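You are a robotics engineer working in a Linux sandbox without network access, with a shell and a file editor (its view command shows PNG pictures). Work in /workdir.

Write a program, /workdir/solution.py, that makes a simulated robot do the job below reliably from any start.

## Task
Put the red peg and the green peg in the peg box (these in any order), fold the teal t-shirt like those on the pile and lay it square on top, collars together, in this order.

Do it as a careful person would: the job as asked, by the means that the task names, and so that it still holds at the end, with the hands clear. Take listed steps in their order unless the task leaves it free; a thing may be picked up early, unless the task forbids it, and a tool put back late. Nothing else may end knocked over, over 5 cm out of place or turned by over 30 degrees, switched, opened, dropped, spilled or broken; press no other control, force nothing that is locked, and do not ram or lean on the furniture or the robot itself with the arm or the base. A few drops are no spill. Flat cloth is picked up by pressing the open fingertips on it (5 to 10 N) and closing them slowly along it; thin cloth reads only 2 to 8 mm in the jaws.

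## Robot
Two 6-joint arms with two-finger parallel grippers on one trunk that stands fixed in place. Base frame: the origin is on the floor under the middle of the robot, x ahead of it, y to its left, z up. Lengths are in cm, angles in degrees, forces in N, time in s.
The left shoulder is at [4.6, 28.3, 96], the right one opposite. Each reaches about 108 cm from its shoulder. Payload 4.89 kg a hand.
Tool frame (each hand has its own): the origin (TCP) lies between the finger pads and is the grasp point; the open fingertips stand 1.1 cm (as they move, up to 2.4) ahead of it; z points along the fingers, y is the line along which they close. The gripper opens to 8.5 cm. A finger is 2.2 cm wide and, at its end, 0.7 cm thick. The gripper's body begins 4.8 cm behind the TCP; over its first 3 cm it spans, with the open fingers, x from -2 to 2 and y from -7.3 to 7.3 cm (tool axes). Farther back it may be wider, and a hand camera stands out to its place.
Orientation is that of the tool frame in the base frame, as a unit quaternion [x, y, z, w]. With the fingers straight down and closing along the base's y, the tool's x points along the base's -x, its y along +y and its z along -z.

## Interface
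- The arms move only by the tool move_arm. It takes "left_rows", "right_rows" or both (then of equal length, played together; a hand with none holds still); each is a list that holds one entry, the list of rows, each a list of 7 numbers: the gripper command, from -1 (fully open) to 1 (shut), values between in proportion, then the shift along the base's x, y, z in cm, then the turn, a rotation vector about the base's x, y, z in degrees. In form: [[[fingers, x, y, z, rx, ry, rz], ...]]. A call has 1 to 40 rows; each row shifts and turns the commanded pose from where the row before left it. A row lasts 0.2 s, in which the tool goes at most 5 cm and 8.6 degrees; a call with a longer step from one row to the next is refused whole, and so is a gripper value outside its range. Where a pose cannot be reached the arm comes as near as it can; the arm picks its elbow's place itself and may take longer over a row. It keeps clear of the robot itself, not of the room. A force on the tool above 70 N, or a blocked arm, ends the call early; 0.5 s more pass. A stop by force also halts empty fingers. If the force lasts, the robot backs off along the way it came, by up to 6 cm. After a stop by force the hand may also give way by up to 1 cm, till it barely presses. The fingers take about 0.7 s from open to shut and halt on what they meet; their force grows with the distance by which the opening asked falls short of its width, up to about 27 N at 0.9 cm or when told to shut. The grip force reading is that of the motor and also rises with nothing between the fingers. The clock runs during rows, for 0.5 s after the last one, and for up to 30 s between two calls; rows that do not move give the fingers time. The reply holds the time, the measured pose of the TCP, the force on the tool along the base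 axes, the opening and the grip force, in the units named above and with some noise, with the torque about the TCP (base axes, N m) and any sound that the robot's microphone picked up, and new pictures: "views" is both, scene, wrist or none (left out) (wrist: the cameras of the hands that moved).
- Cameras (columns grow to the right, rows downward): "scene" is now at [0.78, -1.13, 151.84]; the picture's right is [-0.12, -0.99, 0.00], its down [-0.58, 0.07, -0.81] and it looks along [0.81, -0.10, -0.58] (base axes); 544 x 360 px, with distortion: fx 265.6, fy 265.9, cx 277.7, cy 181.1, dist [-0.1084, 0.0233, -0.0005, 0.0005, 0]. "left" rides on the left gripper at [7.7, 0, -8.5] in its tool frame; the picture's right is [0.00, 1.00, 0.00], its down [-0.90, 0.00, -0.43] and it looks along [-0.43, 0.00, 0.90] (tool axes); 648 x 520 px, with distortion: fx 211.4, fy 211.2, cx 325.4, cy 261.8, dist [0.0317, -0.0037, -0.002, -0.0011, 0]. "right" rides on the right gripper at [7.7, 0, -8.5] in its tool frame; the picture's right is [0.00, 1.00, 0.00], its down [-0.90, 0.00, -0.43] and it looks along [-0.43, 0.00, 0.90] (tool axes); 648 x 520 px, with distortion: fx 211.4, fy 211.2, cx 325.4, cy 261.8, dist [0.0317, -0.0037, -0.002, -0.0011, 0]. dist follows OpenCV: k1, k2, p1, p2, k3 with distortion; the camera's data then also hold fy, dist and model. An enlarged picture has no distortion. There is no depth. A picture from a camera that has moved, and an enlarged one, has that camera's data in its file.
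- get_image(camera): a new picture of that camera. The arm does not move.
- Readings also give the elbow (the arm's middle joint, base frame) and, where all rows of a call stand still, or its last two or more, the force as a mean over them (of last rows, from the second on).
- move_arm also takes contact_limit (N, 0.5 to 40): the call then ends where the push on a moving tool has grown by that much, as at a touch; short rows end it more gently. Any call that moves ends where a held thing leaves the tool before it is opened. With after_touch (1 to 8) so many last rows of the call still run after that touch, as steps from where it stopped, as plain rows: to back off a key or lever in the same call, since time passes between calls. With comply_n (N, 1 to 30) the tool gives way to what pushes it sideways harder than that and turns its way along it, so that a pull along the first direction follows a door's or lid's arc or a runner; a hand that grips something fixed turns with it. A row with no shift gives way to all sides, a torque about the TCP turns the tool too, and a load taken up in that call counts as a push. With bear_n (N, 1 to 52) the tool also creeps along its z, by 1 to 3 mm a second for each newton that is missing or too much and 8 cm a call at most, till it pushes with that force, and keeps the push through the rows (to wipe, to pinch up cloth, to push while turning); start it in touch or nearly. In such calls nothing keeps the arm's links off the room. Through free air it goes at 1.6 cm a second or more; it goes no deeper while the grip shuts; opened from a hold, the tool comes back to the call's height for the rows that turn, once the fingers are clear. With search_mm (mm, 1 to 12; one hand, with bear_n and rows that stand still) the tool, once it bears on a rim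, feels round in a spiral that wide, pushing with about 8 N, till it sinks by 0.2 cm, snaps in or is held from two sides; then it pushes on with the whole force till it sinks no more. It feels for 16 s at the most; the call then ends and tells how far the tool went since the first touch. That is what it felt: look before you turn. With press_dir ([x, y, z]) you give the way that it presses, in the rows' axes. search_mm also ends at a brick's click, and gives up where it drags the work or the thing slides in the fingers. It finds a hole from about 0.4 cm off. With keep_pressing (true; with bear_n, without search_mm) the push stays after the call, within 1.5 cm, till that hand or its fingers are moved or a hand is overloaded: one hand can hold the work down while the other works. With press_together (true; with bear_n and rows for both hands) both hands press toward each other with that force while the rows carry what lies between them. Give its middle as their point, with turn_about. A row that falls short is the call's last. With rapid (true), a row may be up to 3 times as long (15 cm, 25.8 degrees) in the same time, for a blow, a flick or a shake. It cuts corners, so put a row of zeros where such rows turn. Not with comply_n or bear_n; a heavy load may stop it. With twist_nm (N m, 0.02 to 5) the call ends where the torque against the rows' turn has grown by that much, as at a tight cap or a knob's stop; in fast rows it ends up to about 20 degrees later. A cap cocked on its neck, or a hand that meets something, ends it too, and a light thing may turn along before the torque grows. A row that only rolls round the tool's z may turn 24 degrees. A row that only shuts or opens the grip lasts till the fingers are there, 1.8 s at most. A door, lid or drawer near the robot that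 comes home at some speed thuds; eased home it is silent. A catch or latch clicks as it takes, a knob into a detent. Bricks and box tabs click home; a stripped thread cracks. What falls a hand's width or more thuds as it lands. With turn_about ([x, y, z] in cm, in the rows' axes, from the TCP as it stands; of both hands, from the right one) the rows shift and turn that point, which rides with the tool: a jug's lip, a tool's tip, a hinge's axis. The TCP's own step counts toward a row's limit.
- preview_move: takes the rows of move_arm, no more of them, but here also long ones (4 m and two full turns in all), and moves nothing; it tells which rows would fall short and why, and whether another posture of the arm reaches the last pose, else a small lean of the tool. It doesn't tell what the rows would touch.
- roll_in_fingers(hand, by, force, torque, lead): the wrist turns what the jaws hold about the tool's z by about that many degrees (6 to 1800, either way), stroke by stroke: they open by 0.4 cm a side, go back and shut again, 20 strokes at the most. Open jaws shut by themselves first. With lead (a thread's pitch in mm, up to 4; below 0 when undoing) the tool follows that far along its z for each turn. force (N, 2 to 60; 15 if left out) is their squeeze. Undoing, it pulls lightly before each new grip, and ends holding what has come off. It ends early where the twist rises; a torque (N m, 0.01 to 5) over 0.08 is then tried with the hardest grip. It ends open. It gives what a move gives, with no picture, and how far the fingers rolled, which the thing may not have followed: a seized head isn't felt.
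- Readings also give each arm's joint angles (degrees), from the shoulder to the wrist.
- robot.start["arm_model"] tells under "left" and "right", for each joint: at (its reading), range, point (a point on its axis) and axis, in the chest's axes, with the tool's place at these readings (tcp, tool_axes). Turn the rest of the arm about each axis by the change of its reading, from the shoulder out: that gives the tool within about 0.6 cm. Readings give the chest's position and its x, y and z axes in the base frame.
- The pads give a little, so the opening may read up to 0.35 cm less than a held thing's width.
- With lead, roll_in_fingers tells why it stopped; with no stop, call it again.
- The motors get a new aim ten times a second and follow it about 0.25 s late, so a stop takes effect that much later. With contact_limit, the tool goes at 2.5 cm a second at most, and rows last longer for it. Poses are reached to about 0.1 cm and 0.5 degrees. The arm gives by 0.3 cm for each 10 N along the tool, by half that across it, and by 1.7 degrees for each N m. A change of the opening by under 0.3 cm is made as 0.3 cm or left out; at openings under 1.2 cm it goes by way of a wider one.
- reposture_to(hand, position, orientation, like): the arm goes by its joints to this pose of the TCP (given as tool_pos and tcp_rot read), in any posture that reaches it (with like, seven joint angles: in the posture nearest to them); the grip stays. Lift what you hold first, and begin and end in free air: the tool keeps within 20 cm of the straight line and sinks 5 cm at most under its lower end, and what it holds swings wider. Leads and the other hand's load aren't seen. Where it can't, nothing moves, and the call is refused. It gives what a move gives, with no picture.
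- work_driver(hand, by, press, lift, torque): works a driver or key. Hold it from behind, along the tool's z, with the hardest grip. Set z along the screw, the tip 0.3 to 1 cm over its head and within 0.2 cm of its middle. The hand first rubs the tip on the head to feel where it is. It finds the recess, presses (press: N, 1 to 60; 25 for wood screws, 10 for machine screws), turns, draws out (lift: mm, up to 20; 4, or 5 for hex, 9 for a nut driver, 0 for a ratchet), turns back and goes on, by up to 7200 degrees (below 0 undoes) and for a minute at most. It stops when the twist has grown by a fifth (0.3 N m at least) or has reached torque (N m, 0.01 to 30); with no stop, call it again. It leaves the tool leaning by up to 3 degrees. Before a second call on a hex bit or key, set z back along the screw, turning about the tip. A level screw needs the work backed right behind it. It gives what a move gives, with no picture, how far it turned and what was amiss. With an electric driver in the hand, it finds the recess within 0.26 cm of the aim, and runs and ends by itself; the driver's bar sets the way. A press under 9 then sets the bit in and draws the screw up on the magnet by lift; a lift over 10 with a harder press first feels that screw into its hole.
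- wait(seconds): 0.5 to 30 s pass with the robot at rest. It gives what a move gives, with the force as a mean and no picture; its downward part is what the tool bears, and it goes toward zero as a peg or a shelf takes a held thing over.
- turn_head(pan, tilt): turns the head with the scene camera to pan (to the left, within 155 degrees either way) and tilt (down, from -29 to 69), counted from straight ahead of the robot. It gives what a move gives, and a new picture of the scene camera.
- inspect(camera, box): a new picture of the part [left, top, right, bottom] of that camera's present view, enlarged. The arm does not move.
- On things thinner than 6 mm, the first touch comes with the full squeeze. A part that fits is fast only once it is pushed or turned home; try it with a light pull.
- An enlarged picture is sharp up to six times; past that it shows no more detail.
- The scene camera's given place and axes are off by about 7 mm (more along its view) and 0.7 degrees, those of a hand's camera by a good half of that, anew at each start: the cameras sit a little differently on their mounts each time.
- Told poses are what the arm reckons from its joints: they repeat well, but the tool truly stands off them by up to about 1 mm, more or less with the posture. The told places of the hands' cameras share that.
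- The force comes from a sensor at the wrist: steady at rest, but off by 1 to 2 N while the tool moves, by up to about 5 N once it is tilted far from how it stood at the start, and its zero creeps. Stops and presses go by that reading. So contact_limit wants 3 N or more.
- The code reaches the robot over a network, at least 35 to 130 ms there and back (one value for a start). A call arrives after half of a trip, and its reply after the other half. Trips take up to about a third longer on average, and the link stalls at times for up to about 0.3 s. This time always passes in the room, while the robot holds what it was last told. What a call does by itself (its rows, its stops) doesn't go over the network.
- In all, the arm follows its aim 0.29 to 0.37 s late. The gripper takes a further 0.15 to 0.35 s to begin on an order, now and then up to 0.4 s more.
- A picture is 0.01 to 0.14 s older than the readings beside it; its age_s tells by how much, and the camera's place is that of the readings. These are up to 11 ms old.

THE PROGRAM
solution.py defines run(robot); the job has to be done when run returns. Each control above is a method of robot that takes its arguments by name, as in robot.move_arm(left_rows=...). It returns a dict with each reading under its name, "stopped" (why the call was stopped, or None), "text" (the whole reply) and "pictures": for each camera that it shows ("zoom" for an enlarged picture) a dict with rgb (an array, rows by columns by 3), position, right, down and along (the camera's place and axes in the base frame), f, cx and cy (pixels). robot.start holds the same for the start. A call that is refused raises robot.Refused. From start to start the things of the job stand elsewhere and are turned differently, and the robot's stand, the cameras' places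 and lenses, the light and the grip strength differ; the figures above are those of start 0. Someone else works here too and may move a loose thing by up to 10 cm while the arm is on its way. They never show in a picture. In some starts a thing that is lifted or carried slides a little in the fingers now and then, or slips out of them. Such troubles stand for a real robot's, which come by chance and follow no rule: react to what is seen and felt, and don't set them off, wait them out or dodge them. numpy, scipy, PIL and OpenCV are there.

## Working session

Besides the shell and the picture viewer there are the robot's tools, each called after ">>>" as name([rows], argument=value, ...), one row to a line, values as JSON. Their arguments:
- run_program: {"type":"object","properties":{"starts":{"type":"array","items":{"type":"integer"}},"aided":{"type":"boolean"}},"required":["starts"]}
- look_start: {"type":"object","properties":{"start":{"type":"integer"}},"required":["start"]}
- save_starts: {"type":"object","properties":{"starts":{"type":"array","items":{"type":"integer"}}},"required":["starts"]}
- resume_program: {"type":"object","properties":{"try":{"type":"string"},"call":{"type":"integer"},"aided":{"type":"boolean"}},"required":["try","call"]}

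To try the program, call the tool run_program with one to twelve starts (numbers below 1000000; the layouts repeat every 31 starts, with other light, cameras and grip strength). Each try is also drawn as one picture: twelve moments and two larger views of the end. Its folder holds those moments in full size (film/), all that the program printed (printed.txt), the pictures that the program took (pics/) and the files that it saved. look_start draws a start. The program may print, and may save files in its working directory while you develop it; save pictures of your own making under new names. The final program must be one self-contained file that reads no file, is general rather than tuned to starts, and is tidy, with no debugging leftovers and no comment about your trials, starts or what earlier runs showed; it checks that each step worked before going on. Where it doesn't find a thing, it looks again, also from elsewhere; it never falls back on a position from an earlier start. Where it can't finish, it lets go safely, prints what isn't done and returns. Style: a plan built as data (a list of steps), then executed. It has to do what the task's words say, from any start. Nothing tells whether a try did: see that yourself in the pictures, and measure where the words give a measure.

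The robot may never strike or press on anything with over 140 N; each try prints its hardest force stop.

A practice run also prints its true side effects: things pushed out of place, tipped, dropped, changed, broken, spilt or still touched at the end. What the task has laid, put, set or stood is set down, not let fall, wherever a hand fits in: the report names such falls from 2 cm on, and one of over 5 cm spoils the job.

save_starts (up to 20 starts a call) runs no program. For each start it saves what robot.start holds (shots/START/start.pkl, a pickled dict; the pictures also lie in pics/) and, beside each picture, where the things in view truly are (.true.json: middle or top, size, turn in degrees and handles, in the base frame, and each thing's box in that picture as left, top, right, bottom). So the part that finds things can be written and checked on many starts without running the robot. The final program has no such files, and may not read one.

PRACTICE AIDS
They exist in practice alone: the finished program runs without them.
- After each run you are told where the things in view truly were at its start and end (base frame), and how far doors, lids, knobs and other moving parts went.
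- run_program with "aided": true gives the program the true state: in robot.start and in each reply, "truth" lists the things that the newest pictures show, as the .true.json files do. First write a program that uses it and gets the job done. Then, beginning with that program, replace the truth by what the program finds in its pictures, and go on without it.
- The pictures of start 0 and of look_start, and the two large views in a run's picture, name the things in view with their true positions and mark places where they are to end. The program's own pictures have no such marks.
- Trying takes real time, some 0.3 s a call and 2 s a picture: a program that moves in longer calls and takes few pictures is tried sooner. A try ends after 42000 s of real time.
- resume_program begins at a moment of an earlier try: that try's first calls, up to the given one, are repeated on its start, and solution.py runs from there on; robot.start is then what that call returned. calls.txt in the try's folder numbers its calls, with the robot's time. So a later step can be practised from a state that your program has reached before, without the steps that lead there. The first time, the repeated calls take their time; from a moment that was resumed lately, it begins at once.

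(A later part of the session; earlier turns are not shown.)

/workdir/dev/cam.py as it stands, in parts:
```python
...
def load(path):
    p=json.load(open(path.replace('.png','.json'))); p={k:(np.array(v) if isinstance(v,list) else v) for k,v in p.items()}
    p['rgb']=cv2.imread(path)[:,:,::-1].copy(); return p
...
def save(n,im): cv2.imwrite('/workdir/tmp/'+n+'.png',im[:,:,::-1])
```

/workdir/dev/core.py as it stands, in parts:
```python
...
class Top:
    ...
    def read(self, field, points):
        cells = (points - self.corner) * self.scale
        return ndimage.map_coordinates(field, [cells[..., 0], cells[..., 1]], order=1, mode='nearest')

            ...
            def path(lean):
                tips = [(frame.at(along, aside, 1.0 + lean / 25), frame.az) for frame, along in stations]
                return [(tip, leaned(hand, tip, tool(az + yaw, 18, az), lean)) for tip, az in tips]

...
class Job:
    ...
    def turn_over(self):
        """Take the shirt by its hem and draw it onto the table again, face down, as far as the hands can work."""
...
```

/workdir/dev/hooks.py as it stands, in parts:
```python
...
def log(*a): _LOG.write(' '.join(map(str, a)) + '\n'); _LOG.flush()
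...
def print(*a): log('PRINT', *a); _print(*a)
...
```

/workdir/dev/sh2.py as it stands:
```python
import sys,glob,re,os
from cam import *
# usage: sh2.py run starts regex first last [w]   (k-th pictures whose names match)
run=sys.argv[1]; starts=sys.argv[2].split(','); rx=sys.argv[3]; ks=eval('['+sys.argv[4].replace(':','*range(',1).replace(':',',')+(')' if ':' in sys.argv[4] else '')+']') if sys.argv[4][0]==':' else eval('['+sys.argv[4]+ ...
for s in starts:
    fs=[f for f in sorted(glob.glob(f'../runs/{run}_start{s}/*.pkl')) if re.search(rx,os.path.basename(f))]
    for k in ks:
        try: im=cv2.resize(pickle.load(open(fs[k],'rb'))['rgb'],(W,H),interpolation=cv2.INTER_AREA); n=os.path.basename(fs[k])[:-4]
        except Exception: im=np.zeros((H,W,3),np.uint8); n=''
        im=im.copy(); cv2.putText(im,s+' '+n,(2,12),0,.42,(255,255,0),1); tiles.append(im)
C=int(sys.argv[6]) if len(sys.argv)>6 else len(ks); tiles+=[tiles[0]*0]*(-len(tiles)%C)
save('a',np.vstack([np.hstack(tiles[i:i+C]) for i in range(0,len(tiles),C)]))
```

```bash
cd /workdir/dev; wc -l e*.py; tail -n 42 e5.py | cut -c1-260; echo ------; tail -n 50 e6.py | cut -c1-260
```

```text
   18 e1.py
   30 e2.py
    7 e3.py
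   64 e4.py
  131 e5.py
   38 e6.py
  288 total
                if ss>21: s_=ss-2.8-2.5; fold(h,S(k*s_,tt+5),S(k*(21.2-s_),tt+5),name='cuff')
                else: fold(h,S(k*14.4,15),S(k*6.6,15),w=3.6,name='side')
            b.path({h:(P(4,36*SIDE[h],20),ori(-20*SIDE[h])),'step':12})
        look(b,'side_'+part)
    oc=np.array(b.tr['own_corners']); nk=np.array(b.tr['neck']); uf=-4.5 if C['bite'] else 3; w=3.6
    if C['F'] or C['half']=='collar':
        t0=(oc[:2].mean(0)-o)@et if C['F'] else 1.3; sg=-1 if C['F'] else 1; d=et*sg; a=ang(d); sp={}
        for k in HANDS: y=a-90*SIDE[k]; sp[k]=(S(8*SIDE[k]*np.sign(es[1]),t0)+d*1.0,ori(y,14,y))
        pinch(b,sp,w=w,tag='half'); rho=(20.5 if C['F'] else 21.7)-2.8; L=16.3
        K=lambda u,h:both(u,h,L,0,out=14)
        b.path({k:(at(b.F(k),2),) for k in HANDS},dict(K(uf-rho,3),step=4),K(uf-.7*rho,.6*rho+2),K(uf,.82*rho+2),tag='carry'); b.snap('mid',box=[150,60,400,280])
        b.path(dict(K(uf+.65*rho,.5*rho+2),step=4),dict(K(uf+rho-0.5,2.2),step=3),dict(OPEN,n=2),dict(n=2),K(uf+rho+2,2.2),K(uf+rho+2,10),tag='down')
        edge=P(uf,0,0); d=A(1,0,0); flip=C['F']
    else:
        t0=(oc[:2].mean(0)-o)@et; p=S(0,t0-1.2); h='right'; pinch(b,{h:(p,lean(h,p,-60,az=30))},w=w,tag='half1'); rho=17.7; c=S(0,23); R=ori(-90+ang(et))
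        b.path({h:(c+et*rho*.75+UP*(.5*rho+2),),'step':4},{h:(c+UP*(.82*rho+2),R)},tag='carry'); b.snap('mid',box=[150,60,400,280])
        b.path({h:(c-et*rho*.65+UP*(.5*rho+2),),'step':4},{h:(c-et*(rho-.5)+UP*2.2,),'step':3},{h:(None,None,4),'n':2},dict(n=2),{h:(c-et*(rho+2)+UP*2.2,)},{h:(c-et*(rho+2)+UP*10,)},tag='down')
        edge=c; d=-et; flip=0
    pic=look(b,'packet',u=2); h='right'
    m=teal(top(pic,edge,30,4,75)); g=(np.argwhere(m)+.5)/4-30; n=np.cross(UP,d); al=g@d[:2]; la=g@n[:2]; k=(al>-6)&(al<26)&(np.abs(la)<20)
    if (k&(al<10)).sum()>1500:
        near=k&(al<10); l0,l1=np.percentile(la[near],[1,99]); a0=np.percentile(al[k&(np.abs(la-(l0+l1)/2)<4)],0.5); log('edge',rnd([a0,l0,l1,np.percentile(al[k],99.7)]))
        edge=edge+d*a0+n*(l0+l1)/2
    a=ang(d); y=a+90 if d[0]>0 else wrap(a-90)
    y=(y+180)%360-180; y=y if y>0 else y+180
    if C['bite']:
        R=ori(y,65,a); F=at(edge+d*3.1,0.4); F[0]=min(F[0],X0-1.2)
        b.path({h:(F-d*9+UP*12,R,6),'step':10},{h:(F-d*8,)},tag='prebite'); b.snap('prebite',cam=h)
        b.path({h:(F,),'step':3},dict(n=1),{h:(None,None,0),'n':3},dict(n=1),tag='bite'); hold=(F-edge)@d
    else:
        R=ori(y,15,a); F=at(edge+d*1.9,0.7)
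        b.path({h:(F+UP*8,R,5.4),'step':10},{h:(F+UP*1.5,)},tag='above'); b.path({h:(F,),'n':2},dict(n=1),{h:(None,None,0),'n':5},dict(n=1),tag='toppinch'); hold=3.5
    hang=23-hold; F=b.F(h); c=head(pile['yaw']+90); pa=ang(c); Q=at(pile['centre'],6.2)+c*11.7
    b.path({h:(F+UP*6+d*1,)},{h:(F+d*12+UP*(hang+9),ori(y,20,a))},dict(n=2),tag='up'); b.snap('carry',box=[150,40,420,280])
    if flip: b.path({h:(None,ori(y-60)),'step':7},{h:(None,ori(y-120)),'step':7},{h:(None,ori(y-180)),'step':7},tag='flip'); y=pa-90
    else: y=pa+90
    T=lambda back,up,t:{h:(Q-c*back+UP*up,ori(y,t,pa))}
    b.path(T(-1.5,hang+4,35),dict(n=4),tag='pile'); b.snap('hover',box=[250,40,500,260])
    b.path(dict(T(-1.2,hang+0.5,35),n=2),dict(T(3,hang-2.5,38),step=2.5),dict(T(hang-4,5,55),step=3),dict(T(hang,1.8,65 if C['bite'] else 50),step=2),dict(n=1),tag='place'); b.snap('placed',box=[290,90,470,240])
    b.path({h:(None,None,3.5),'n':2},dict(n=2),{h:(b.F(h)-c*7+UP*0.5,),'step':2.5},{h:(b.F(h)-c*9+UP*14,)},tag='leave')
    b.path({h:(Q-c*22+UP*28,ori(pa,10,pa),8.5),'step':10},dict(n=1)); b.snap('final',cam=h)
    b.path({h:(P(-10,-60,36),ori(20)),'step':10}); b.snap('finals',box=[300,110,450,230])
------
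def at(p,h): return A(p[0],p[1],74+h)
def piles(r): return sorted([t for t in r['truth'] if t['name']=='folded t-shirt'],key=lambda t:-t['centre'][2])
def best(p): return min(HANDS,key=lambda h:np.linalg.norm((np.asarray(p)-A(6,42*SIDE[h],0))[:2]))
def park(h): return (A(45,52*SIDE[h],105),ori(-20*SIDE[h]),8.5)
def view(b,name,p,h=None,H=26):
    h=h or best(p); az=radial(h,p); base=A(6,42*SIDE[h],0); d=min(np.linalg.norm((p-base)[:2])-2,92)
    F=at(base+head(az)*d,H); b.path({h:(F,ori(az,0,az),8.5),OTHER[h]:park(OTHER[h])},dict(n=1),step=10,tag='view'); r=b.snap(name,cam=h)
    ps=piles(r)
    if name.startswith('pile'): log('   PILE',[(t['centre'],t['yaw'],t['tilt']) for t in ps])
    if name.startswith('box'): log('   BOX',[(t['name'],t['centre'],t['yaw'],t['tilt']) for t in r['truth'] if 'peg' in t['name'] and 'centre' in t])
    return r
def run(robot):
    b=Bot(robot); rng=np.random.default_rng(int(robot.start['pictures']['scene']['f']*10)); V=int(rng.integers(1000))
    b.path({h:park(h) for h in HANDS},step=10); robot.turn_head(pan=0,tilt=40); r=b.snap('scene')
    for n in ('red peg','green peg','peg box','teal t-shirt'):
        try: p=np.array(thing(r,n)['centre'])
        except IndexError: log('unseen',n); continue
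        view(b,n.split()[0 if n!='peg box' else 1],p+A(*rng.normal(0,2,2),0))
    t=piles(r)[0]; c=np.array(t['centre']); view(b,'pile0',c); h=best(c); az=radial(h,c); u=unit(at(c,0)-at(thing(r,'teal t-shirt')['centre'],0)); eu=np.cross(UP,u)
    for i,(press,d,turn) in enumerate(((0.25,-eu*6+u*3,0),(0.6,eu*6-u*3,15))):
        F=at(c,9); R=lean(h,F,az,most=34); b.path({h:(F+UP*6,R,8.0),'step':10},{h:(F,)},tag='above')
        b.path({h:(F-UP*5,)},step=1,contact_limit=4,tag='touch'); F=b.F(h)-UP*press
        b.path({h:(F,)},dict(n=1),tag='press'); b.path({h:(F+d,Rot.from_euler('z',turn,degrees=True)*b.R[h])},step=2,tag='drag'); b.path({h:(b.F(h)+UP*8,)})
        t=piles(view(b,'pile%d'%(i+1),c))[0]; c=np.array(t['centre'])
    a=t['yaw']+90; d=head(a+90); F=at(c-d*14,0.5); R=ori(a+90 if h=='right' else a-90)
    R=lean(h,F,a+90 if h=='right' else a-90,az=a+90,most=20)
    b.path({h:(F+UP*12,R,8.0),'step':10},{h:(F,)},tag='beside'); b.path({h:(F+d*8,)},step=2,tag='push'); b.path({h:(F+d*6,)},{h:(F+d*6+UP*12,)})
    view(b,'pile3',c)
    try: t=thing(r,'peg box')
    except IndexError: return
    c=np.array(t['centre']); h='left'; az=radial(h,c); k=min(range(4),key=lambda k:abs(wrap(t['yaw']+90*k-az-90))); n=head(t['yaw']+90*k); p=at(c+n*(5.3 if k%2==0 else 6.3),1.3)
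    R=lean(h,p,ang(n)-90,az=ang(n)-90,most=34)
    b.path({h:(p+UP*10,R,3),'right':park('right'),'step':10},{h:(p,)},tag='wall'); b.path({h:(None,None,0)},tag='shut'); log(b.last['text'][:600])
    q=p+n*8-eu*3; b.path({h:(p+UP*1,)},{h:(q+UP*1,)},{h:(q,)},step=3,tag='move'); b.path({h:(None,None,3)},tag='open'); b.path({h:(q+UP*10,)}); view(b,'box1',c+n*8,h); log('want',rnd(c+q-p))
    F=b.F(h)
    b.path({h:(None,None,3.5)},tag='t0'); b.path({h:(F-UP*.18,None,0),'n':4},dict(n=1),tag='t1'); log(b.last['text'][:600])
    b.path({h:(F,None,3.5)},tag='t0'); b.path({h:(F-UP*.02,None,1.4),'n':3},{h:(None,None,0)},tag='t2')
    b.path({h:(F,None,3.5)},tag='t0'); b.path({h:(F-UP*2,None,0),'n':4},tag='t3')
```

```bash
cd /workdir/runs; for r in 010 011 012 013 014 015; do for d in ${r}_start*; do n=$(grep -c "STEP lay the shirt" $d/log.txt 2>/dev/null); echo "$d stack=$n :: $(cat $d/printed.txt | tr '\n' '|' | cut -c1-230)"; done; done
```

```text
010_start22 stack=0 :: 
012_start0 stack=0 :: spread the shirt face down: the shoulders do not lie free|Not done: spread the shirt face down; fold its sides in; fold it in half; bring the pile within reach; lay the shirt on the pile|
012_start11 stack=0 :: spread the shirt face down: the shoulders do not lie free|Not done: spread the shirt face down; fold its sides in; fold it in half; bring the pile within reach; lay the shirt on the pile|
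012_start2 stack=0 :: spread the shirt face down: the shoulders do not lie free|Not done: spread the shirt face down; fold its sides in; fold it in half; bring the pile within reach; lay the shirt on the pile|
012_start4 stack=0 :: spread the shirt face down: the shoulders do not lie free|Not done: spread the shirt face down; fold its sides in; fold it in half; bring the pile within reach; lay the shirt on the pile|
012_start5 stack=0 :: spread the shirt face down: the shoulders do not lie free|Not done: spread the shirt face down; fold its sides in; fold it in half; bring the pile within reach; lay the shirt on the pile|
012_start9 stack=0 :: spread the shirt face down: the shoulders do not lie free|Not done: spread the shirt face down; fold its sides in; fold it in half; bring the pile within reach; lay the shirt on the pile|
013_start0 stack=1 :: (ignored) fold_sides the shirt's side is out of reach|(ignored) measure_packet the fold is not square|(ignored) measure_packet the fold is not square|(ignored) check_stack the shirt is not square on the pile|Done.|
013_start11 stack=0 :: fold its sides in: a hand has no cloth|Not done: fold its sides in; fold it in half; bring the pile within reach; lay the shirt on the pile|
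013_start2 stack=0 :: fold its sides in: a hand has no cloth|Not done: fold its sides in; fold it in half; bring the pile within reach; lay the shirt on the pile|
013_start4 stack=1 :: (ignored) measure_packet the fold is not square|(ignored) measure_packet the fold is not square|(ignored) check_stack the shirt is not square on the pile|Done.|
013_start5 stack=0 :: spread the shirt face down: the shirt does not lie flat|Not done: spread the shirt face down; fold its sides in; fold it in half; bring the pile within reach; lay the shirt on the pile|
013_start9 stack=1 :: (ignored) fold_sides the shirt's side is out of reach|(ignored) measure_packet the fold is not square|(ignored) measure_packet the fold is not square|(ignored) check_stack the shirt is not square on the pile|Done.|
014_start0 stack=0 :: fold its sides in: a hand has no cloth|Not done: fold its sides in; fold it in half; bring the pile within reach; lay the shirt on the pile|
014_start11 stack=2 :: lay the shirt on the pile: a hand has no cloth|lay the shirt on the pile: a hand has no cloth|Not done: lay the shirt on the pile|
014_start2 stack=2 :: (ignored) measure_packet the fold is not square|(ignored) measure_packet the fold is not square|lay the shirt on the pile: the shirt is not square on the pile|(ignored) measure_packet the fold is not square|lay the shirt on the pi
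014_start3 stack=2 :: put the green peg in the box: the green peg does not get into the box|(ignored) fold_sides the shirt does not lie flat|(ignored) measure_packet the fold is not square|(ignored) measure_packet the fold is not square|lay the shirt o
014_start4 stack=0 :: fold it in half: a hand has no cloth|Not done: fold it in half; bring the pile within reach; lay the shirt on the pile|
014_start5 stack=0 :: spread the shirt: the shirt does not lie flat|spread the shirt: the shirt does not lie flat|Not done: spread the shirt; turn it face down; fold its sides in; fold it in half; bring the pile within reach; lay the shirt on the pile|
015_start0 stack=0 :: turn it face down: stopped in row 4 (left hand): the held thing left the tool; the commanded pose is now the measured one|turn it face down: the hem does not lie free|Not done: turn it face down; turn the corners of its hem in; sl
015_start11 stack=1 :: (ignored) measure_packet the fold is not square|(ignored) measure_packet the fold is not square|(ignored) measure_packet the fold is not square|(ignored) check_stack the shirt is not square on the pile|Done.|
015_start2 stack=0 :: turn it face down: the shirt does not lie flat|turn it face down: the hem does not lie free|Not done: turn it face down; turn the corners of its hem in; slide it fully onto the table; turn its sleeves in; fold it in half; bring th
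015_start3 stack=1 :: (ignored) measure_packet the fold is not square|(ignored) measure_packet the fold is not square|(ignored) measure_packet the fold is not square|(ignored) check_stack the shirt is not square on the pile|Done.|
015_start4 stack=1 :: fold it in half: a hand caught no cloth|(ignored) measure_packet the fold is not square|(ignored) measure_packet the fold is not square|(ignored) measure_packet the fold is not square|(ignored) check_stack the shirt is not square 
015_start5 stack=0 :: spread the shirt: the shirt does not lie flat and face up|spread the shirt: the shirt does not lie flat and face up|spread the shirt: the shirt does not lie flat and face up|Not done: spread the shirt; turn it face down; turn the 
```

```bash
cd /workdir/dev; ls ../runs/009_start4 | head -60 | tr '\n' ' '; rm -f ../tmp/a.png; python3 sh2.py 009 4,35,66,97,128,159 'packet\.|carry|hover|placed|final\.' 0,1,2,3,4 300
```

```text
calls.txt carry.pkl diag.pkl dlaid.pkl dlaids.pkl film.png final.pkl finals.pkl flat.pkl flats.pkl h0.pkl h1.pkl h2.pkl h3.pkl hang.pkl heap.pkl heaps.pkl held.pkl hover.pkl log.txt mid.pkl packet.pkl packets.pkl placed.pkl prebite.pkl printed.txt side_c.pkl side_cs.pkl side_h.pkl side_hs.pkl solution.py 
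```

View /workdir/tmp/a.png

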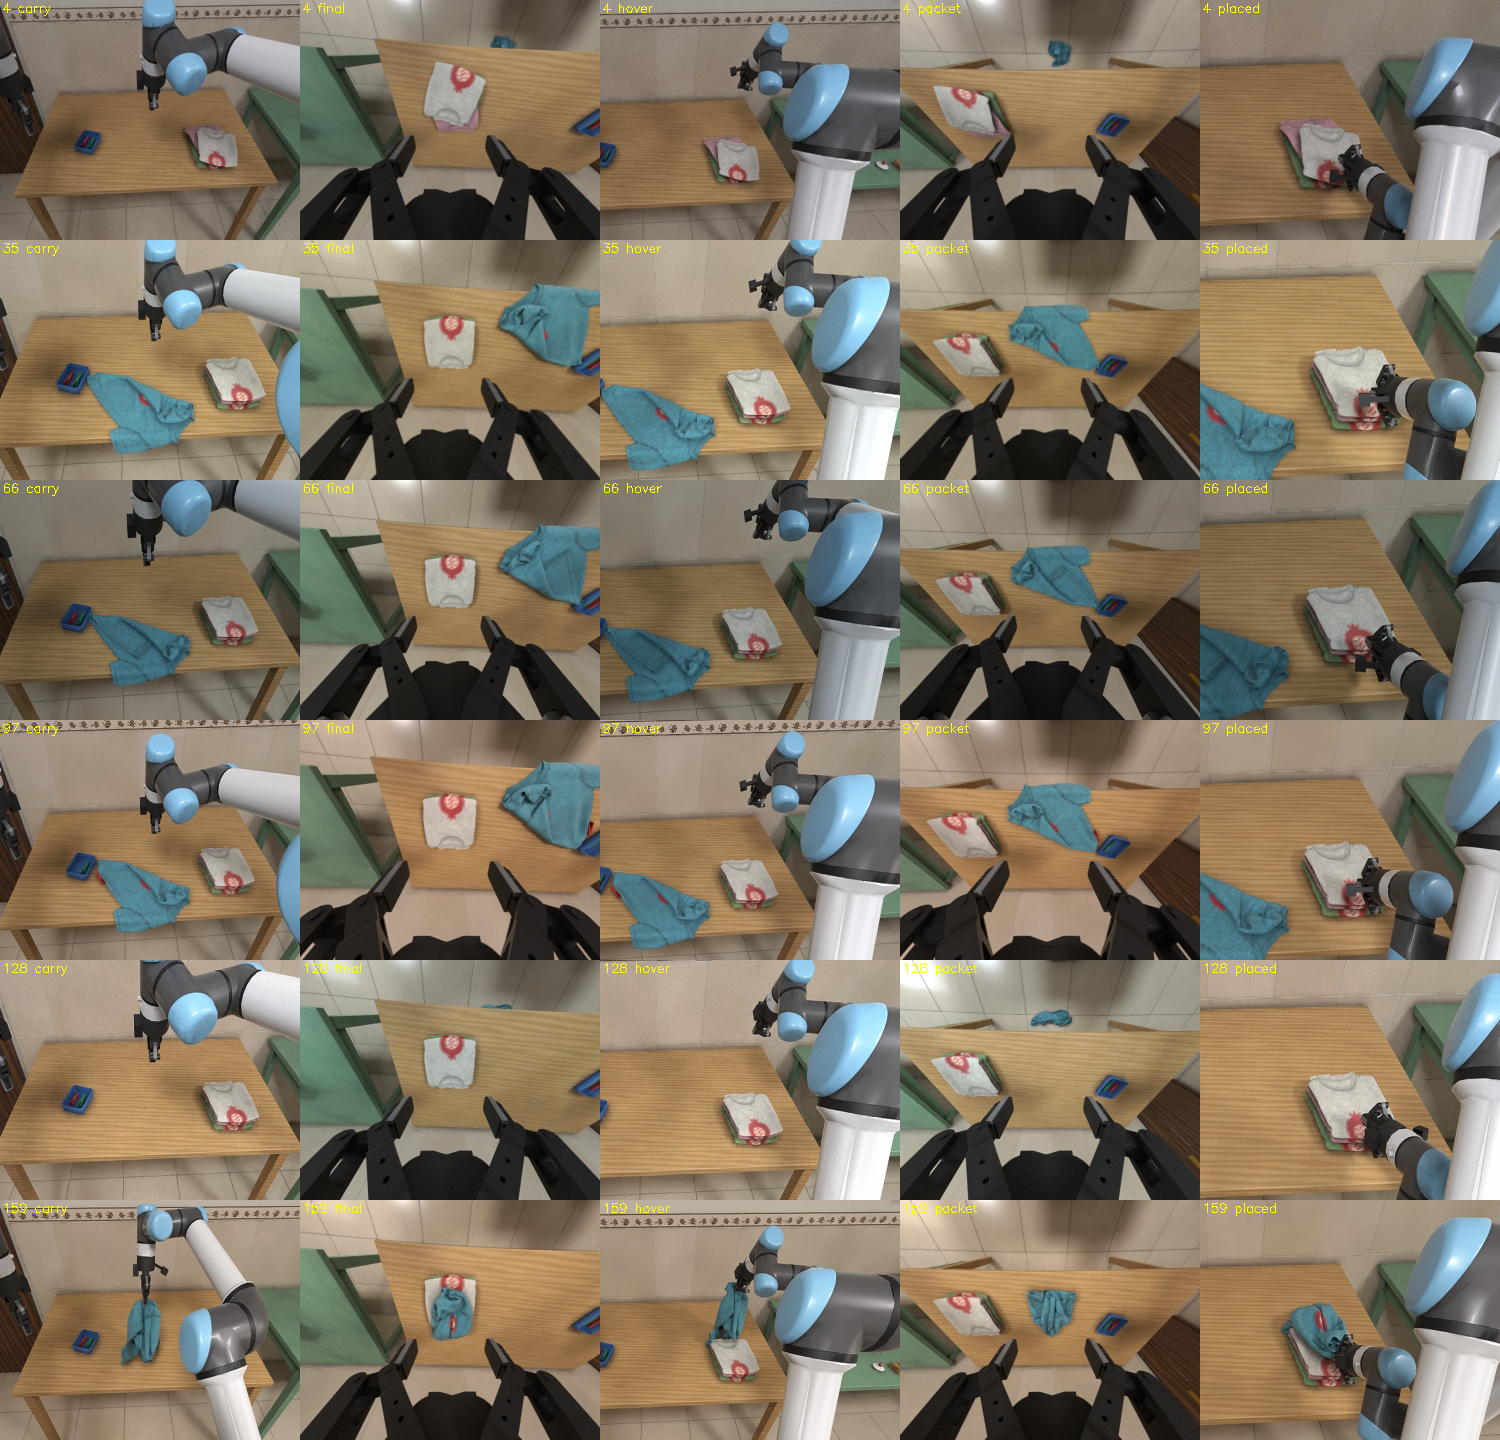

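```bash
cd /workdir/runs; for s in 9 16; do echo "=== $s"; awk '/STEP turn it face/{p=1} /STEP spread/{p=0} p' 016_start$s/log.txt | cut -c1-260 | sed 's/ t[0-9.]* r[0-9]*//'; done; for s in 5 13; do echo "=== $s"; awk '/STEP bring the pile/{p=1} /STEP lay/{p=0} p' 016_start$s/log.txt | cut -c1-230 | sed 's/ t[0-9.]* r[0-9]*//' | head -22; done
```

```text
=== 9
STEP turn it face down call 79
81 PIC 081_see_hem left t0.0 [[71.9,18.5,74.4],[74.8,-16.6,75.2],[109.0,-16.3,75.9],[108.2,28.0,74.8]] [98.3,3.1,74.2] 78.4 
   fit (F([72.8,0.6],-176),0.27)
83 pinch.press n4 l[72.5,16.0,76.5] F[-0.0,-1.0,3.0] o3.67 r[74.9,-14.8,76.5] F[0.0,-0.0,5.0] o3.76  
84 pinch.press n2 l[72.6,16.0,76.4] F[-1.0,-0.0,6.0] o3.67 r[75.0,-14.7,76.5] F[-0.0,-0.0,6.0] o3.76  
85 turn_over.pinch n7 l[72.6,15.9,77.8] F[-0.0,-0.0,-0.0] o0.32 r[74.9,-14.8,77.8] F[0.0,0.0,0.0] o0.20  
86 turn_over n20 l[62.1,20.8,126.5] F[-0.0,-0.0,-0.0] o0.32 r[62.1,-10.6,126.4] F[-0.0,1.0,1.0] o0.20  
87 ZOOM [[61.9,22.4,124.7],[61.9,-11.9,124.7],[59.7,-13.4,85.4],[62.5,25.1,85.9]] [63.1,6.4,77.6] 125.5
88 turn_over n24 l[104.4,20.7,78.2] F[-0.0,-1.0,1.0] o0.27 r[104.2,-10.7,78.3] F[-0.0,-0.0,2.0] o0.20  
89 ZOOM [[105.4,22.3,76.6],[105.2,-12.0,76.6],[69.2,-19.5,74.5],[70.0,23.9,75.9]] [65.7,6.8,68.2] 77.4
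90 turn_over n8 l[104.0,20.6,87.1] F[1.0,-0.0,0.0] o7.57 r[103.9,-10.6,87.1] F[-0.0,-1.0,0.0] o7.51  
92 PIC 092_fit_shirt left t0.0 [[54.5,-2.4,0.2],[59.3,-13.8,2.6],[67.5,-28.3,0.1],[67.1,18.2,1.2]] [69.6,-5.3,0.2] 6.1 
94 PIC 094_fit_shirt right t0.0 [[54.5,-2.4,0.2],[59.2,-13.8,2.6],[67.5,-28.3,0.1],[67.1,18.2,1.2]] [69.6,-5.3,0.2] 6.1 
96 PIC 096_glance scene t159.7 [[54.5,-2.4,0.2],[59.2,-13.8,2.6],[67.5,-28.3,0.1],[67.1,18.2,1.2]] [69.6,-5.3,0.2] 6.1 
   see pile None 
   see green None 
PRINT turn it face down: cannot see the shirt
=== 16
STEP turn it face down call 79
81 PIC 081_see_hem left t0.0 [[61.5,22.0,74.9],[63.8,-13.2,75.2],[98.8,-14.2,77.6],[98.5,30.2,74.3]] [88.7,5.9,74.2] 78.5 
   fit (F([61.9,4.1],-176),0.27)
83 pinch.press n4 l[61.9,19.6,76.5] F[-1.0,0.0,3.0] o3.67 r[63.9,-11.2,76.4] F[-1.0,0.0,4.0] o3.75  
84 pinch.press n2 l[62.0,19.6,76.4] F[-0.0,0.0,6.0] o3.73 r[63.9,-11.1,76.4] F[-0.0,0.0,5.0] o3.75  
85 turn_over.pinch n7 l[61.9,19.6,77.9] F[1.0,-1.0,-1.0] o0.15 r[64.0,-11.2,78.0] F[-0.0,0.0,-0.0] o0.20  
86 turn_over n21 l[51.9,23.7,126.5] F[1.0,-1.0,-0.0] o0.15 r[52.0,-7.6,126.4] F[0.0,0.0,0.0] o0.20  
87 ZOOM [[51.3,25.3,124.6],[51.5,-9.2,124.8],[50.7,-11.5,86.2],[51.6,27.9,85.0]] [52.5,7.9,76.6] 125.4
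88 turn_over n24 l[102.6,23.8,78.3] F[-1.0,0.0,-1.0] o0.15 r[102.8,-7.5,78.3] F[-2.0,0.0,-1.0] o0.20  
89 ZOOM [[103.8,25.6,76.4],[102.9,-9.3,76.9],[68.3,-12.7,75.9],[65.6,21.0,75.8]] [57.3,8.1,74.2] 77.4
90 turn_over n8 l[102.3,23.8,87.1] F[-1.0,1.0,-2.0] o7.47 r[102.4,-7.4,87.1] F[-1.0,0.0,-2.0] o7.55  
92 PIC 092_fit_shirt left t0.0 [[93.6,-16.1,75.0],[66.1,-29.4,77.9],[59.5,-15.0,75.9],[73.8,14.2,75.8]] [59.8,8.6,74.2] 81.1 
   fit (F([41.2,-17.6],20),0.74)
PRINT turn it face down: the shirt does not lie flat
=== 5
STEP bring the pile within reach call 153
155 PIC 155_find right t0.0 [[93.1,3.3,75.8],[90.9,-8.2,75.5],[76.9,-6.2,75.2],[79.8,8.1,74.9]] [90.7,0.3,74.6] 77.8 
   see pile R([94.0,-48.1],22,23.2x21.4) err [-0.3,-0.3] -1 tilt 0 z 79.2
157 PIC 157_track_pile right t0.0 [[93.1,3.3,75.8],[90.9,-8.2,75.5],[76.9,-6.2,75.2],[79.8,8.1,74.9]] [90.7,0.3,74.6] 77.8 
   fit (F([93.8,-48.1],20),0.68)
   track R([93.8,-48.1],20,23.2x21.4) err [-0.5,-0.3] -3 tilt 0 z 79.2
159 slide_pile.touch n12 r[93.7,-48.1,81.4] F[0.0,1.0,-1.0] o8.03 stopped in row 8 (right hand): the force on the tool changed by as much as was asked; the commanded  
   touch 80.15
160 fetch_pile.slide_pile n23 r[90.9,-45.1,81.1] F[-3.0,1.0,7.0] o8.09 stopped in row 7 (right hand): the force on the tool passed its limit at 70 N (the readings are from 
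PRINT bring the pile within reach: stopped in row 7 (right hand): the force on the tool passed its limit at 70 N (the readings are from after the stop); the commanded pose is now the measured one
STEP bring the pile within reach call 160
162 PIC 162_track_pile right t0.0 [[93.1,3.3,75.8],[90.9,-8.2,75.5],[76.9,-6.2,75.2],[79.8,8.1,74.9]] [90.7,0.3,74.6] 77.8 
   fit (F([93.0,-46.0],25),0.62)
   track R([93.0,-46.0],25,23.2x21.4) err [1.3,-0.6] 5 tilt 0 z 79.2
164 slide_pile.touch n13 r[93.0,-46.1,81.4] F[0.0,1.0,-1.0] o8.03 stopped in row 8 (right hand): the force on the tool changed by as much as was asked; the commanded  
   touch 80.18
165 fetch_pile.slide_pile n22 r[72.2,-25.4,81.1] F[5.0,-2.0,7.0] o7.88  
167 PIC 167_track_pile right t0.0 [[93.1,3.3,75.8],[90.9,-8.2,75.5],[76.9,-6.2,75.2],[79.8,8.1,74.9]] [90.7,0.3,74.6] 77.8 
   fit (F([71.2,-26.0],-6),0.43)
   track R([71.2,-26.0],-6,23.2x21.4) err [-0.5,-0.2] -2 tilt 0 z 79.2
=== 13
STEP bring the pile within reach call 154
156 PIC 156_find right t0.0 [[90.8,-4.2,74.6],[93.0,-9.6,74.7],[80.8,-12.3,74.9],[83.3,0.6,74.8]] [92.5,-5.8,75.4] 77.6 
   see pile R([84.8,-69.3],18,23.1x21.5) err [0.1,0.0] -1 tilt 0 z 79.2
158 PIC 158_track_pile right t0.0 [[90.8,-4.2,74.6],[93.0,-9.6,74.7],[80.8,-12.3,74.9],[83.3,0.6,74.8]] [92.5,-5.8,75.4] 77.6 
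   fit (F([84.8,-69.2],17),0.68)
   track R([84.8,-69.2],17,23.1x21.5) err [0.1,0.1] -2 tilt 0 z 79.2
160 slide_pile.touch n12 r[84.8,-69.2,81.4] F[-0.0,0.0,0.0] o8.00 stopped in row 7 (right hand): the force on the tool changed by as much as was asked; the commanded  
   touch 80.17
161 fetch_pile.slide_pile n29 r[69.6,-30.8,81.1] F[-2.0,1.0,3.0] o8.05 stopped in row 29 (right hand): the force on the tool passed its limit at 70 N (the readings are fro 
PRINT bring the pile within reach: stopped in row 29 (right hand): the force on the tool passed its limit at 70 N (the readings are from after the stop); the commanded pose is now the measured one
STEP bring the pile within reach call 161
163 PIC 163_track_pile right t0.0 [[90.8,-4.2,74.6],[93.0,-9.6,74.7],[80.8,-12.3,74.9],[83.3,0.6,74.8]] [92.5,-5.8,75.4] 77.6 
   fit (F([69.2,-32.1],0),0.43)
   track R([69.2,-32.1],0,23.1x21.5) err [-0.4,0.0] -3 tilt 0 z 79.2
STEP bring the pile within reach call 342
344 PIC 344_track_pile right t0.0 [[90.0,-4.4,75.8],[91.3,-10.1,75.8],[83.6,-11.0,74.8],[82.1,-2.7,74.5]] [92.3,-6.2,75.6] 77.5 
   fit (F([85.0,-68.8],19),0.65)
   track R([85.0,-68.8],19,23.1x21.5) err [0.0,0.1] -2 tilt 0 z 79.2
346 slide_pile.touch n13 r[85.0,-69.0,81.4] F[-0.0,0.0,1.0] o8.05 stopped in row 8 (right hand): the force on the tool changed by as much as was asked; the commanded  
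   touch 80.11
347 fetch_pile.slide_pile n29 r[69.4,-31.9,81.0] F[1.0,-2.0,4.0] o8.12  
349 PIC 349_track_pile right t0.0 [[90.0,-4.4,75.8],[91.3,-10.1,75.8],[83.6,-11.0,74.8],[82.1,-2.7,74.5]] [92.3,-6.2,75.6] 77.5 
```

```bash
cd /workdir/dev; rm -f ../tmp/a.png; python3 - <<'E'
import glob,re,os
from cam import *
T=[]
for s in (9,16,2):
    fs=[f for f in sorted(glob.glob(f'../runs/016_start{s}/*.pkl')) if re.search('see_hem|turn_over|fit_shirt',f)][1:5]
    for f in fs:
        im=cv2.resize(pickle.load(open(f,'rb'))['rgb'],(450,360),interpolation=cv2.INTER_AREA); cv2.putText(im,f'{s} {os.path.basename(f)}',(2,12),0,.45,(255,255,0),1); T.append(im)
C=4; T+=[T[0]*0]*(-len(T)%C)
save('a',np.vstack([np.hstack(T[i:i+C]) for i in range(0,len(T),C)]))
E
```

```text
(no output)
```

View /workdir/tmp/a.png

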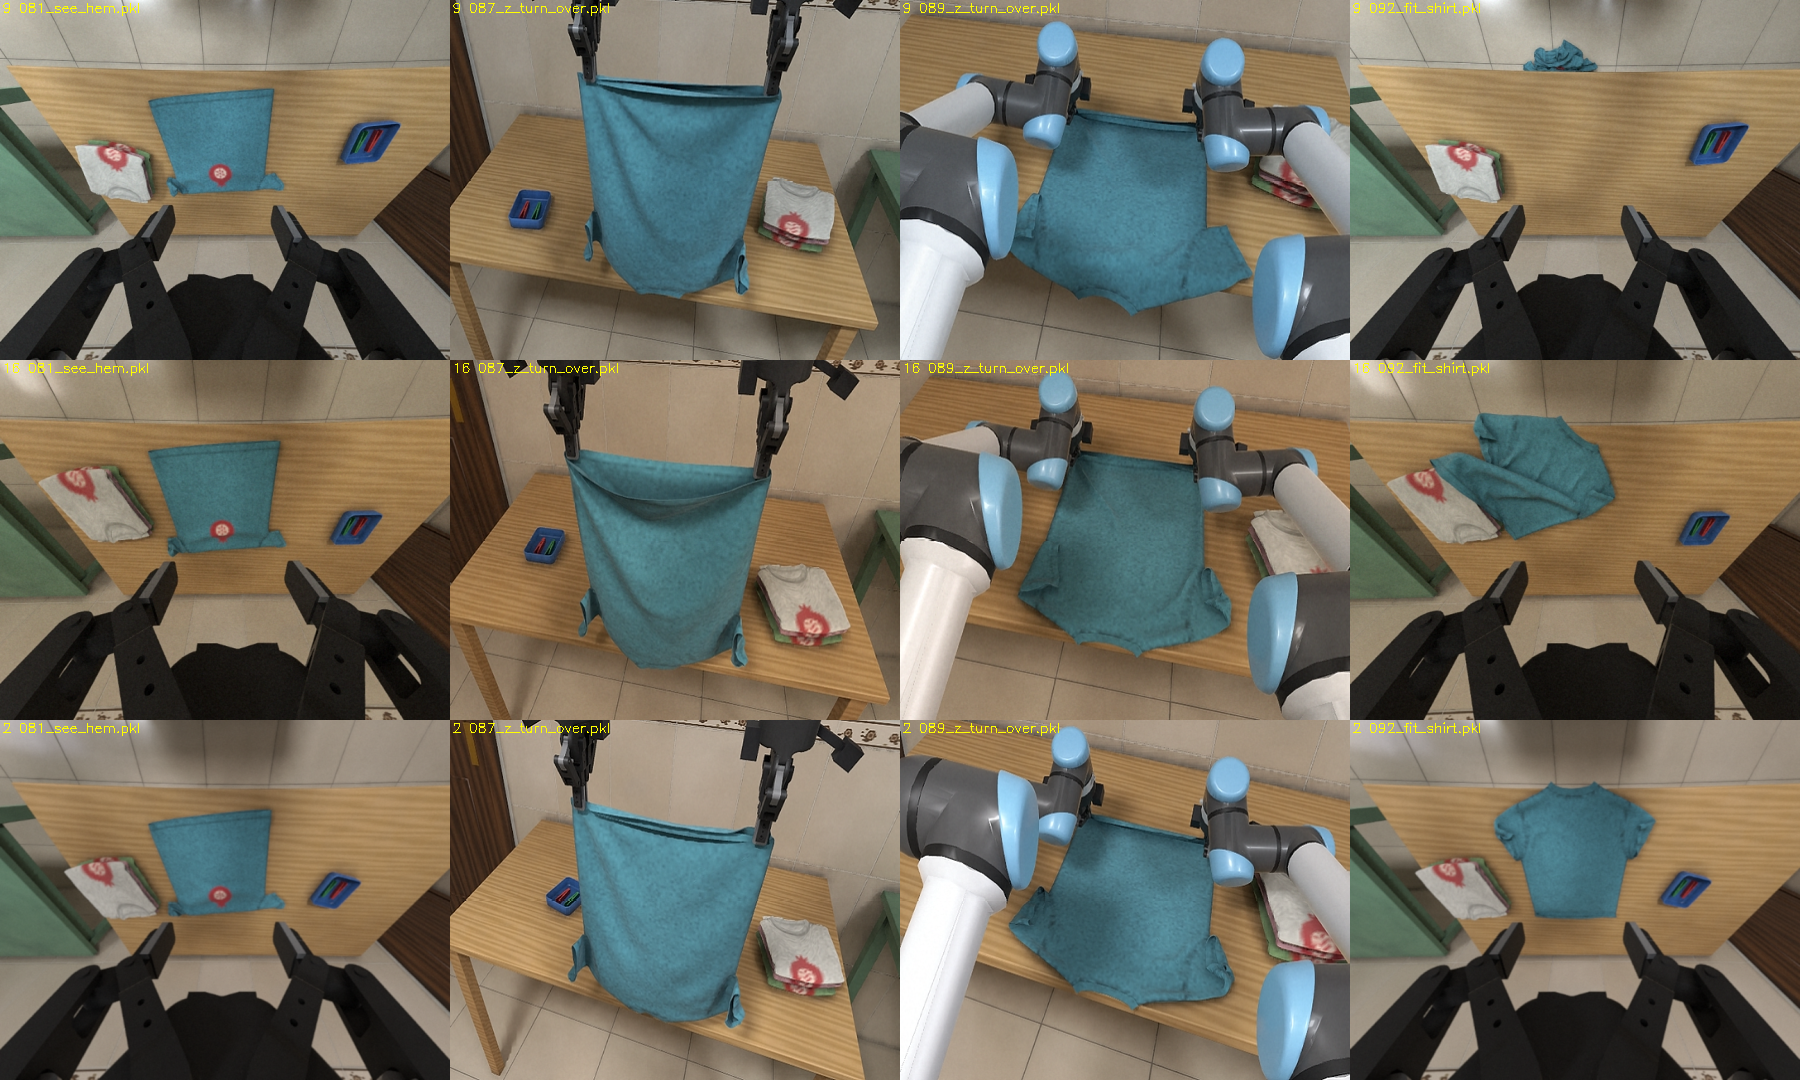

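```bash
cd /workdir/runs; for d in 014_start* 015_start* 016_start*; do python3 - $d <<'E'
import sys,re
L=open(sys.argv[1]+'/log.txt').read().split('\n')
x0=[l for l in L if 'lane F' in l]
for i,l in enumerate(L):
    if re.match(r'\d+ turn_over.pinch n[67]',l) or 'turn_over.pinch' in l and 'o0.' in l:
        o=re.findall(r'o([\d.]+)',l.split('pinch')[1]); z=[]; pic=None
        for m in L[i:i+14]:
            if 'ZOOM' in m: z.append(m)
            if 'PIC' in m and 'fit_shirt' in m: pic=m; break
        if pic and len(z)>1:
            g=lambda m:re.search(r'\[\[.*?\]\] \[.*?\]',m)[0]
            a=eval(g(z[1]).replace(' ',',')); b=eval(g(pic).replace(' ',','))
            print(sys.argv[1],x0[0][9:24],o,'hem',a[0][0][:2],a[0][1][:2],'neck',a[1],'-> hem',b[0][0],b[0][1],'neck',b[1])
E
done
```

```text
015_start11 ([63.4,-4.3],-0 ['0.25', '0.25'] hem [105.7, 13.7] [105.2, -20.9] neck [61.7, -2.8, 73.7] -> hem [109.7, 13.2, 75.1] [109.0, -21.8, 74.4] neck [61.7, -2.8, 73.7]
015_start2 ([58.3,13.1],-0 ['0.23', '0.20'] hem [100.8, 30.4] [100.5, -4.1] neck [56.7, 12.8, 73.7] -> hem [96.8, -6.0, 74.3] [69.4, -24.0, 74.6] neck [58.3, 13.1, 74.3]
015_start3 ([63.0,7.7],-0) ['0.20', '0.48'] hem [104.2, 25.2] [104.3, -9.6] neck [60.9, 9.5, 71.1] -> hem [107.4, 24.9, 74.6] [106.0, -10.0, 74.9] neck [60.9, 9.5, 71.1]
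015_start4 ([57.8,-6.4],0) ['0.20', '0.16'] hem [104.8, 11.4] [104.8, -23.9] neck [59.8, -8.0, 74.2] -> hem [106.9, 11.3, 75.2] [107.9, -23.3, 75.1] neck [59.8, -8.0, 74.2]
016_start0 ([68.1,4.0],0)  ['0.43', '0.35'] hem [105.8, 22.6] [105.8, -12.7] neck [66.0, 5.0, 69.7] -> hem [105.4, 22.3, 75.3] [106.9, -12.8, 75.7] neck [66.0, 5.0, 69.7]
016_start0 ([68.1,4.0],0)  ['0.35', '0.32'] hem [105.8, 22.0] [106.1, -12.3] neck [65.5, 5.5, 69.2] -> hem [108.6, 21.4, 76.4] [108.2, -11.3, 76.5] neck [65.5, 5.5, 69.1]
016_start13 ([63.2,-5.9],0) ['0.37', '0.28'] hem [104.7, 11.2] [104.7, -22.8] neck [61.9, -6.4, 73.7] -> hem [104.9, 11.5, 75.8] [105.7, -22.6, 76.7] neck [61.9, -6.4, 73.7]
016_start13 ([63.2,-5.9],0) ['0.39', '0.32'] hem [105.2, 11.8] [105.2, -23.2] neck [61.8, -5.9, 73.9] -> hem [107.5, 11.5, 75.6] [107.1, -23.2, 75.5] neck [61.8, -5.9, 73.9]
016_start16 ([57.9,8.0],0)  ['0.15', '0.20'] hem [103.8, 25.6] [102.9, -9.3] neck [57.3, 8.1, 74.2] -> hem [93.6, -16.1, 75.0] [66.1, -29.4, 77.9] neck [59.8, 8.6, 74.2]
016_start2 ([58.3,13.1],0) ['0.33', '0.29'] hem [101.0, 30.7] [100.6, -3.9] neck [57.9, 12.6, 74.2] -> hem [101.8, 30.9, 75.5] [99.7, -3.6, 75.8] neck [57.9, 12.6, 74.2]
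016_start5 ([63.2,0.1],-0) ['0.39', '0.39'] hem [107.5, 17.3] [107.2, -17.0] neck [64.1, 0.4, 74.2] -> hem [111.7, 17.3, 75.2] [108.9, -16.7, 75.9] neck [64.1, 0.4, 74.2]
016_start9 ([68.1,5.1],-0) ['0.32', '0.20'] hem [105.4, 22.3] [105.2, -12.0] neck [65.7, 6.8, 68.2] -> hem [54.5, -2.4, 0.2] [59.3, -13.8, 2.6] neck [69.6, -5.3, 0.2]
```

```bash
cd /workdir/dev; rm -f ../tmp/a.png; python3 - <<'E'
import glob,re,os
from cam import *
T=[]
for s,n in ((5,'157'),(5,'162'),(5,'167'),(13,'158'),(13,'163')):
    f=glob.glob(f'../runs/016_start{s}/{n}_*.pkl')[0]; p=pickle.load(open(f,'rb'))
    print(s,n,[(t['centre'],t['yaw'],t['tilt']) for t in p['truth'] if t['name']=='folded t-shirt'])
    im=cv2.resize(p['rgb'][100:360,190:460],(360,346),interpolation=cv2.INTER_CUBIC); cv2.putText(im,f'{s} {n}',(2,12),0,.45,(255,255,0),1); T.append(im)
A=np.hstack(T); T=[]
for r,s,n in (('016',9,'087'),('016',16,'087'),('016',2,'087')):
    p=pickle.load(open(glob.glob(f'../runs/{r}_start{s}/{n}_*.pkl')[0],'rb')); H,W=p['rgb'].shape[:2]
    T.append(cv2.resize(p['rgb'][int(H*.08):int(H*.48),int(W*.22):int(W*.8)],(600,346),interpolation=cv2.INTER_CUBIC))
save('a',np.vstack([A,np.hstack(T)]))
E
cd ../runs; grep -h "slide_pile n" 01[3456]_start*/log.txt | cut -c1-120 | sed 's/ r[0-9]* / /' | awk '{print $2,$3,$5,$6,$7,$8}' | sort | head -50
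```

```text
5 157 [([94.3, -47.8, 79.2], -67.0, 0), ([95.3, -47.7, 77.1], -66.0, 0), ([94.6, -47.3, 75.0], -69.0, 0)]
5 162 [([91.7, -45.4, 79.2], -70.0, 0), ([92.8, -45.2, 77.1], -69.0, 0), ([92.3, -44.9, 75.0], -71.0, 0)]
5 167 [([71.7, -25.8, 79.2], -94.0, 0), ([72.7, -26.3, 77.1], -93.0, 0), ([72.3, -26.2, 75.0], -95.0, 0)]
13 158 [([84.7, -69.3, 79.2], -71.0, 0), ([85.8, -69.0, 77.1], -69.0, 0), ([85.1, -68.5, 75.0], -72.0, 0)]
13 163 [([69.6, -32.1, 79.2], -87.0, 0), ([70.9, -31.9, 77.1], -86.0, 0), ([70.3, -31.6, 75.0], -88.0, 0)]
clear_pile.slide_pile n18 r[87.6,-25.6,81.1] F[-3.0,2.0,4.0] o8.12 
clear_pile.slide_pile n24 r[94.0,-48.9,81.0] F[-3.0,3.0,4.0] o8.16 
clear_pile.slide_pile n26 r[90.2,-53.9,81.1] F[-2.0,3.0,4.0] o8.12 
clear_pile.slide_pile n26 r[90.2,-54.1,81.1] F[-1.0,3.0,4.0] o8.09 
clear_pile.slide_pile n29 r[84.8,-70.1,81.0] F[-2.0,4.0,5.0] o8.12 
clear_pile.slide_pile n29 r[85.1,-70.2,81.0] F[-2.0,4.0,5.0] o8.07 
fetch_pile.slide_pile n13 r[64.1,-36.6,81.0] F[4.0,-1.0,5.0] o8.08 
fetch_pile.slide_pile n13 r[67.0,-32.8,81.0] F[3.0,-2.0,5.0] o8.08 
fetch_pile.slide_pile n16 r[73.1,-18.7,81.0] F[4.0,-2.0,5.0] o8.16 
fetch_pile.slide_pile n18 r[68.6,-12.5,81.1] F[3.0,-2.0,5.0] o8.09 
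fetch_pile.slide_pile n18 r[72.2,-25.7,81.1] F[5.0,-1.0,6.0] o8.13 
fetch_pile.slide_pile n19 r[74.3,-30.6,81.2] F[3.0,-1.0,5.0] o8.07 
fetch_pile.slide_pile n21 r[68.5,-10.0,81.0] F[4.0,-2.0,6.0] o8.12 
fetch_pile.slide_pile n22 r[72.2,-25.4,81.1] F[5.0,-2.0,7.0] o7.88 
fetch_pile.slide_pile n22 r[74.1,-28.0,81.0] F[3.0,-3.0,4.0] o8.12 
fetch_pile.slide_pile n23 r[90.9,-45.1,81.1] F[-3.0,1.0,7.0] o8.09 stopped
fetch_pile.slide_pile n25 r[69.4,-32.0,81.0] F[2.0,-3.0,5.0] o8.12 
fetch_pile.slide_pile n25 r[74.4,-22.3,81.0] F[3.0,-4.0,5.0] o8.12 
fetch_pile.slide_pile n26 r[69.4,-30.1,81.0] F[2.0,-2.0,5.0] o8.09 
fetch_pile.slide_pile n26 r[74.4,-21.3,81.0] F[3.0,-3.0,5.0] o8.21 
fetch_pile.slide_pile n29 r[69.4,-31.9,81.0] F[1.0,-2.0,4.0] o8.12 
fetch_pile.slide_pile n29 r[69.6,-30.8,81.1] F[-2.0,1.0,3.0] o8.05 stopped
fetch_pile.slide_pile n4 r[64.0,-36.6,81.0] F[4.0,-1.0,6.0] o8.08 
fetch_pile.slide_pile n4 r[68.4,-12.5,81.1] F[3.0,-2.0,4.0] o8.03 
fetch_pile.slide_pile n5 r[68.4,-12.4,81.1] F[2.0,-2.0,4.0] o8.09 
fetch_pile.slide_pile n5 r[74.3,-21.3,81.0] F[3.0,-3.0,6.0] o8.15 
fetch_pile.slide_pile n5 r[74.3,-22.2,81.1] F[2.0,-2.0,4.0] o8.09 
make_room.slide_pile n10 r[87.4,-25.5,81.1] F[0.0,4.0,5.0] o8.12 
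make_room.slide_pile n10 r[87.5,-25.5,81.0] F[0.0,4.0,5.0] o8.12 
make_room.slide_pile n11 r[87.7,-25.5,81.1] F[-0.0,4.0,4.0] o8.12 
make_room.slide_pile n14 r[86.9,-32.8,81.1] F[-0.0,3.0,4.0] o8.13 
make_room.slide_pile n14 r[87.0,-32.8,81.1] F[1.0,4.0,5.0] o8.13 
make_room.slide_pile n18 r[98.2,-34.7,81.3] F[1.0,3.0,5.0] o8.07 
make_room.slide_pile n20 r[98.0,-37.0,81.4] F[-1.0,3.0,4.0] o8.07 
make_room.slide_pile n5 r[87.5,-17.7,81.0] F[-1.0,4.0,5.0] o8.12 
make_room.slide_pile n8 r[79.6,-31.2,81.0] F[0.0,4.0,5.0] o8.12 
```

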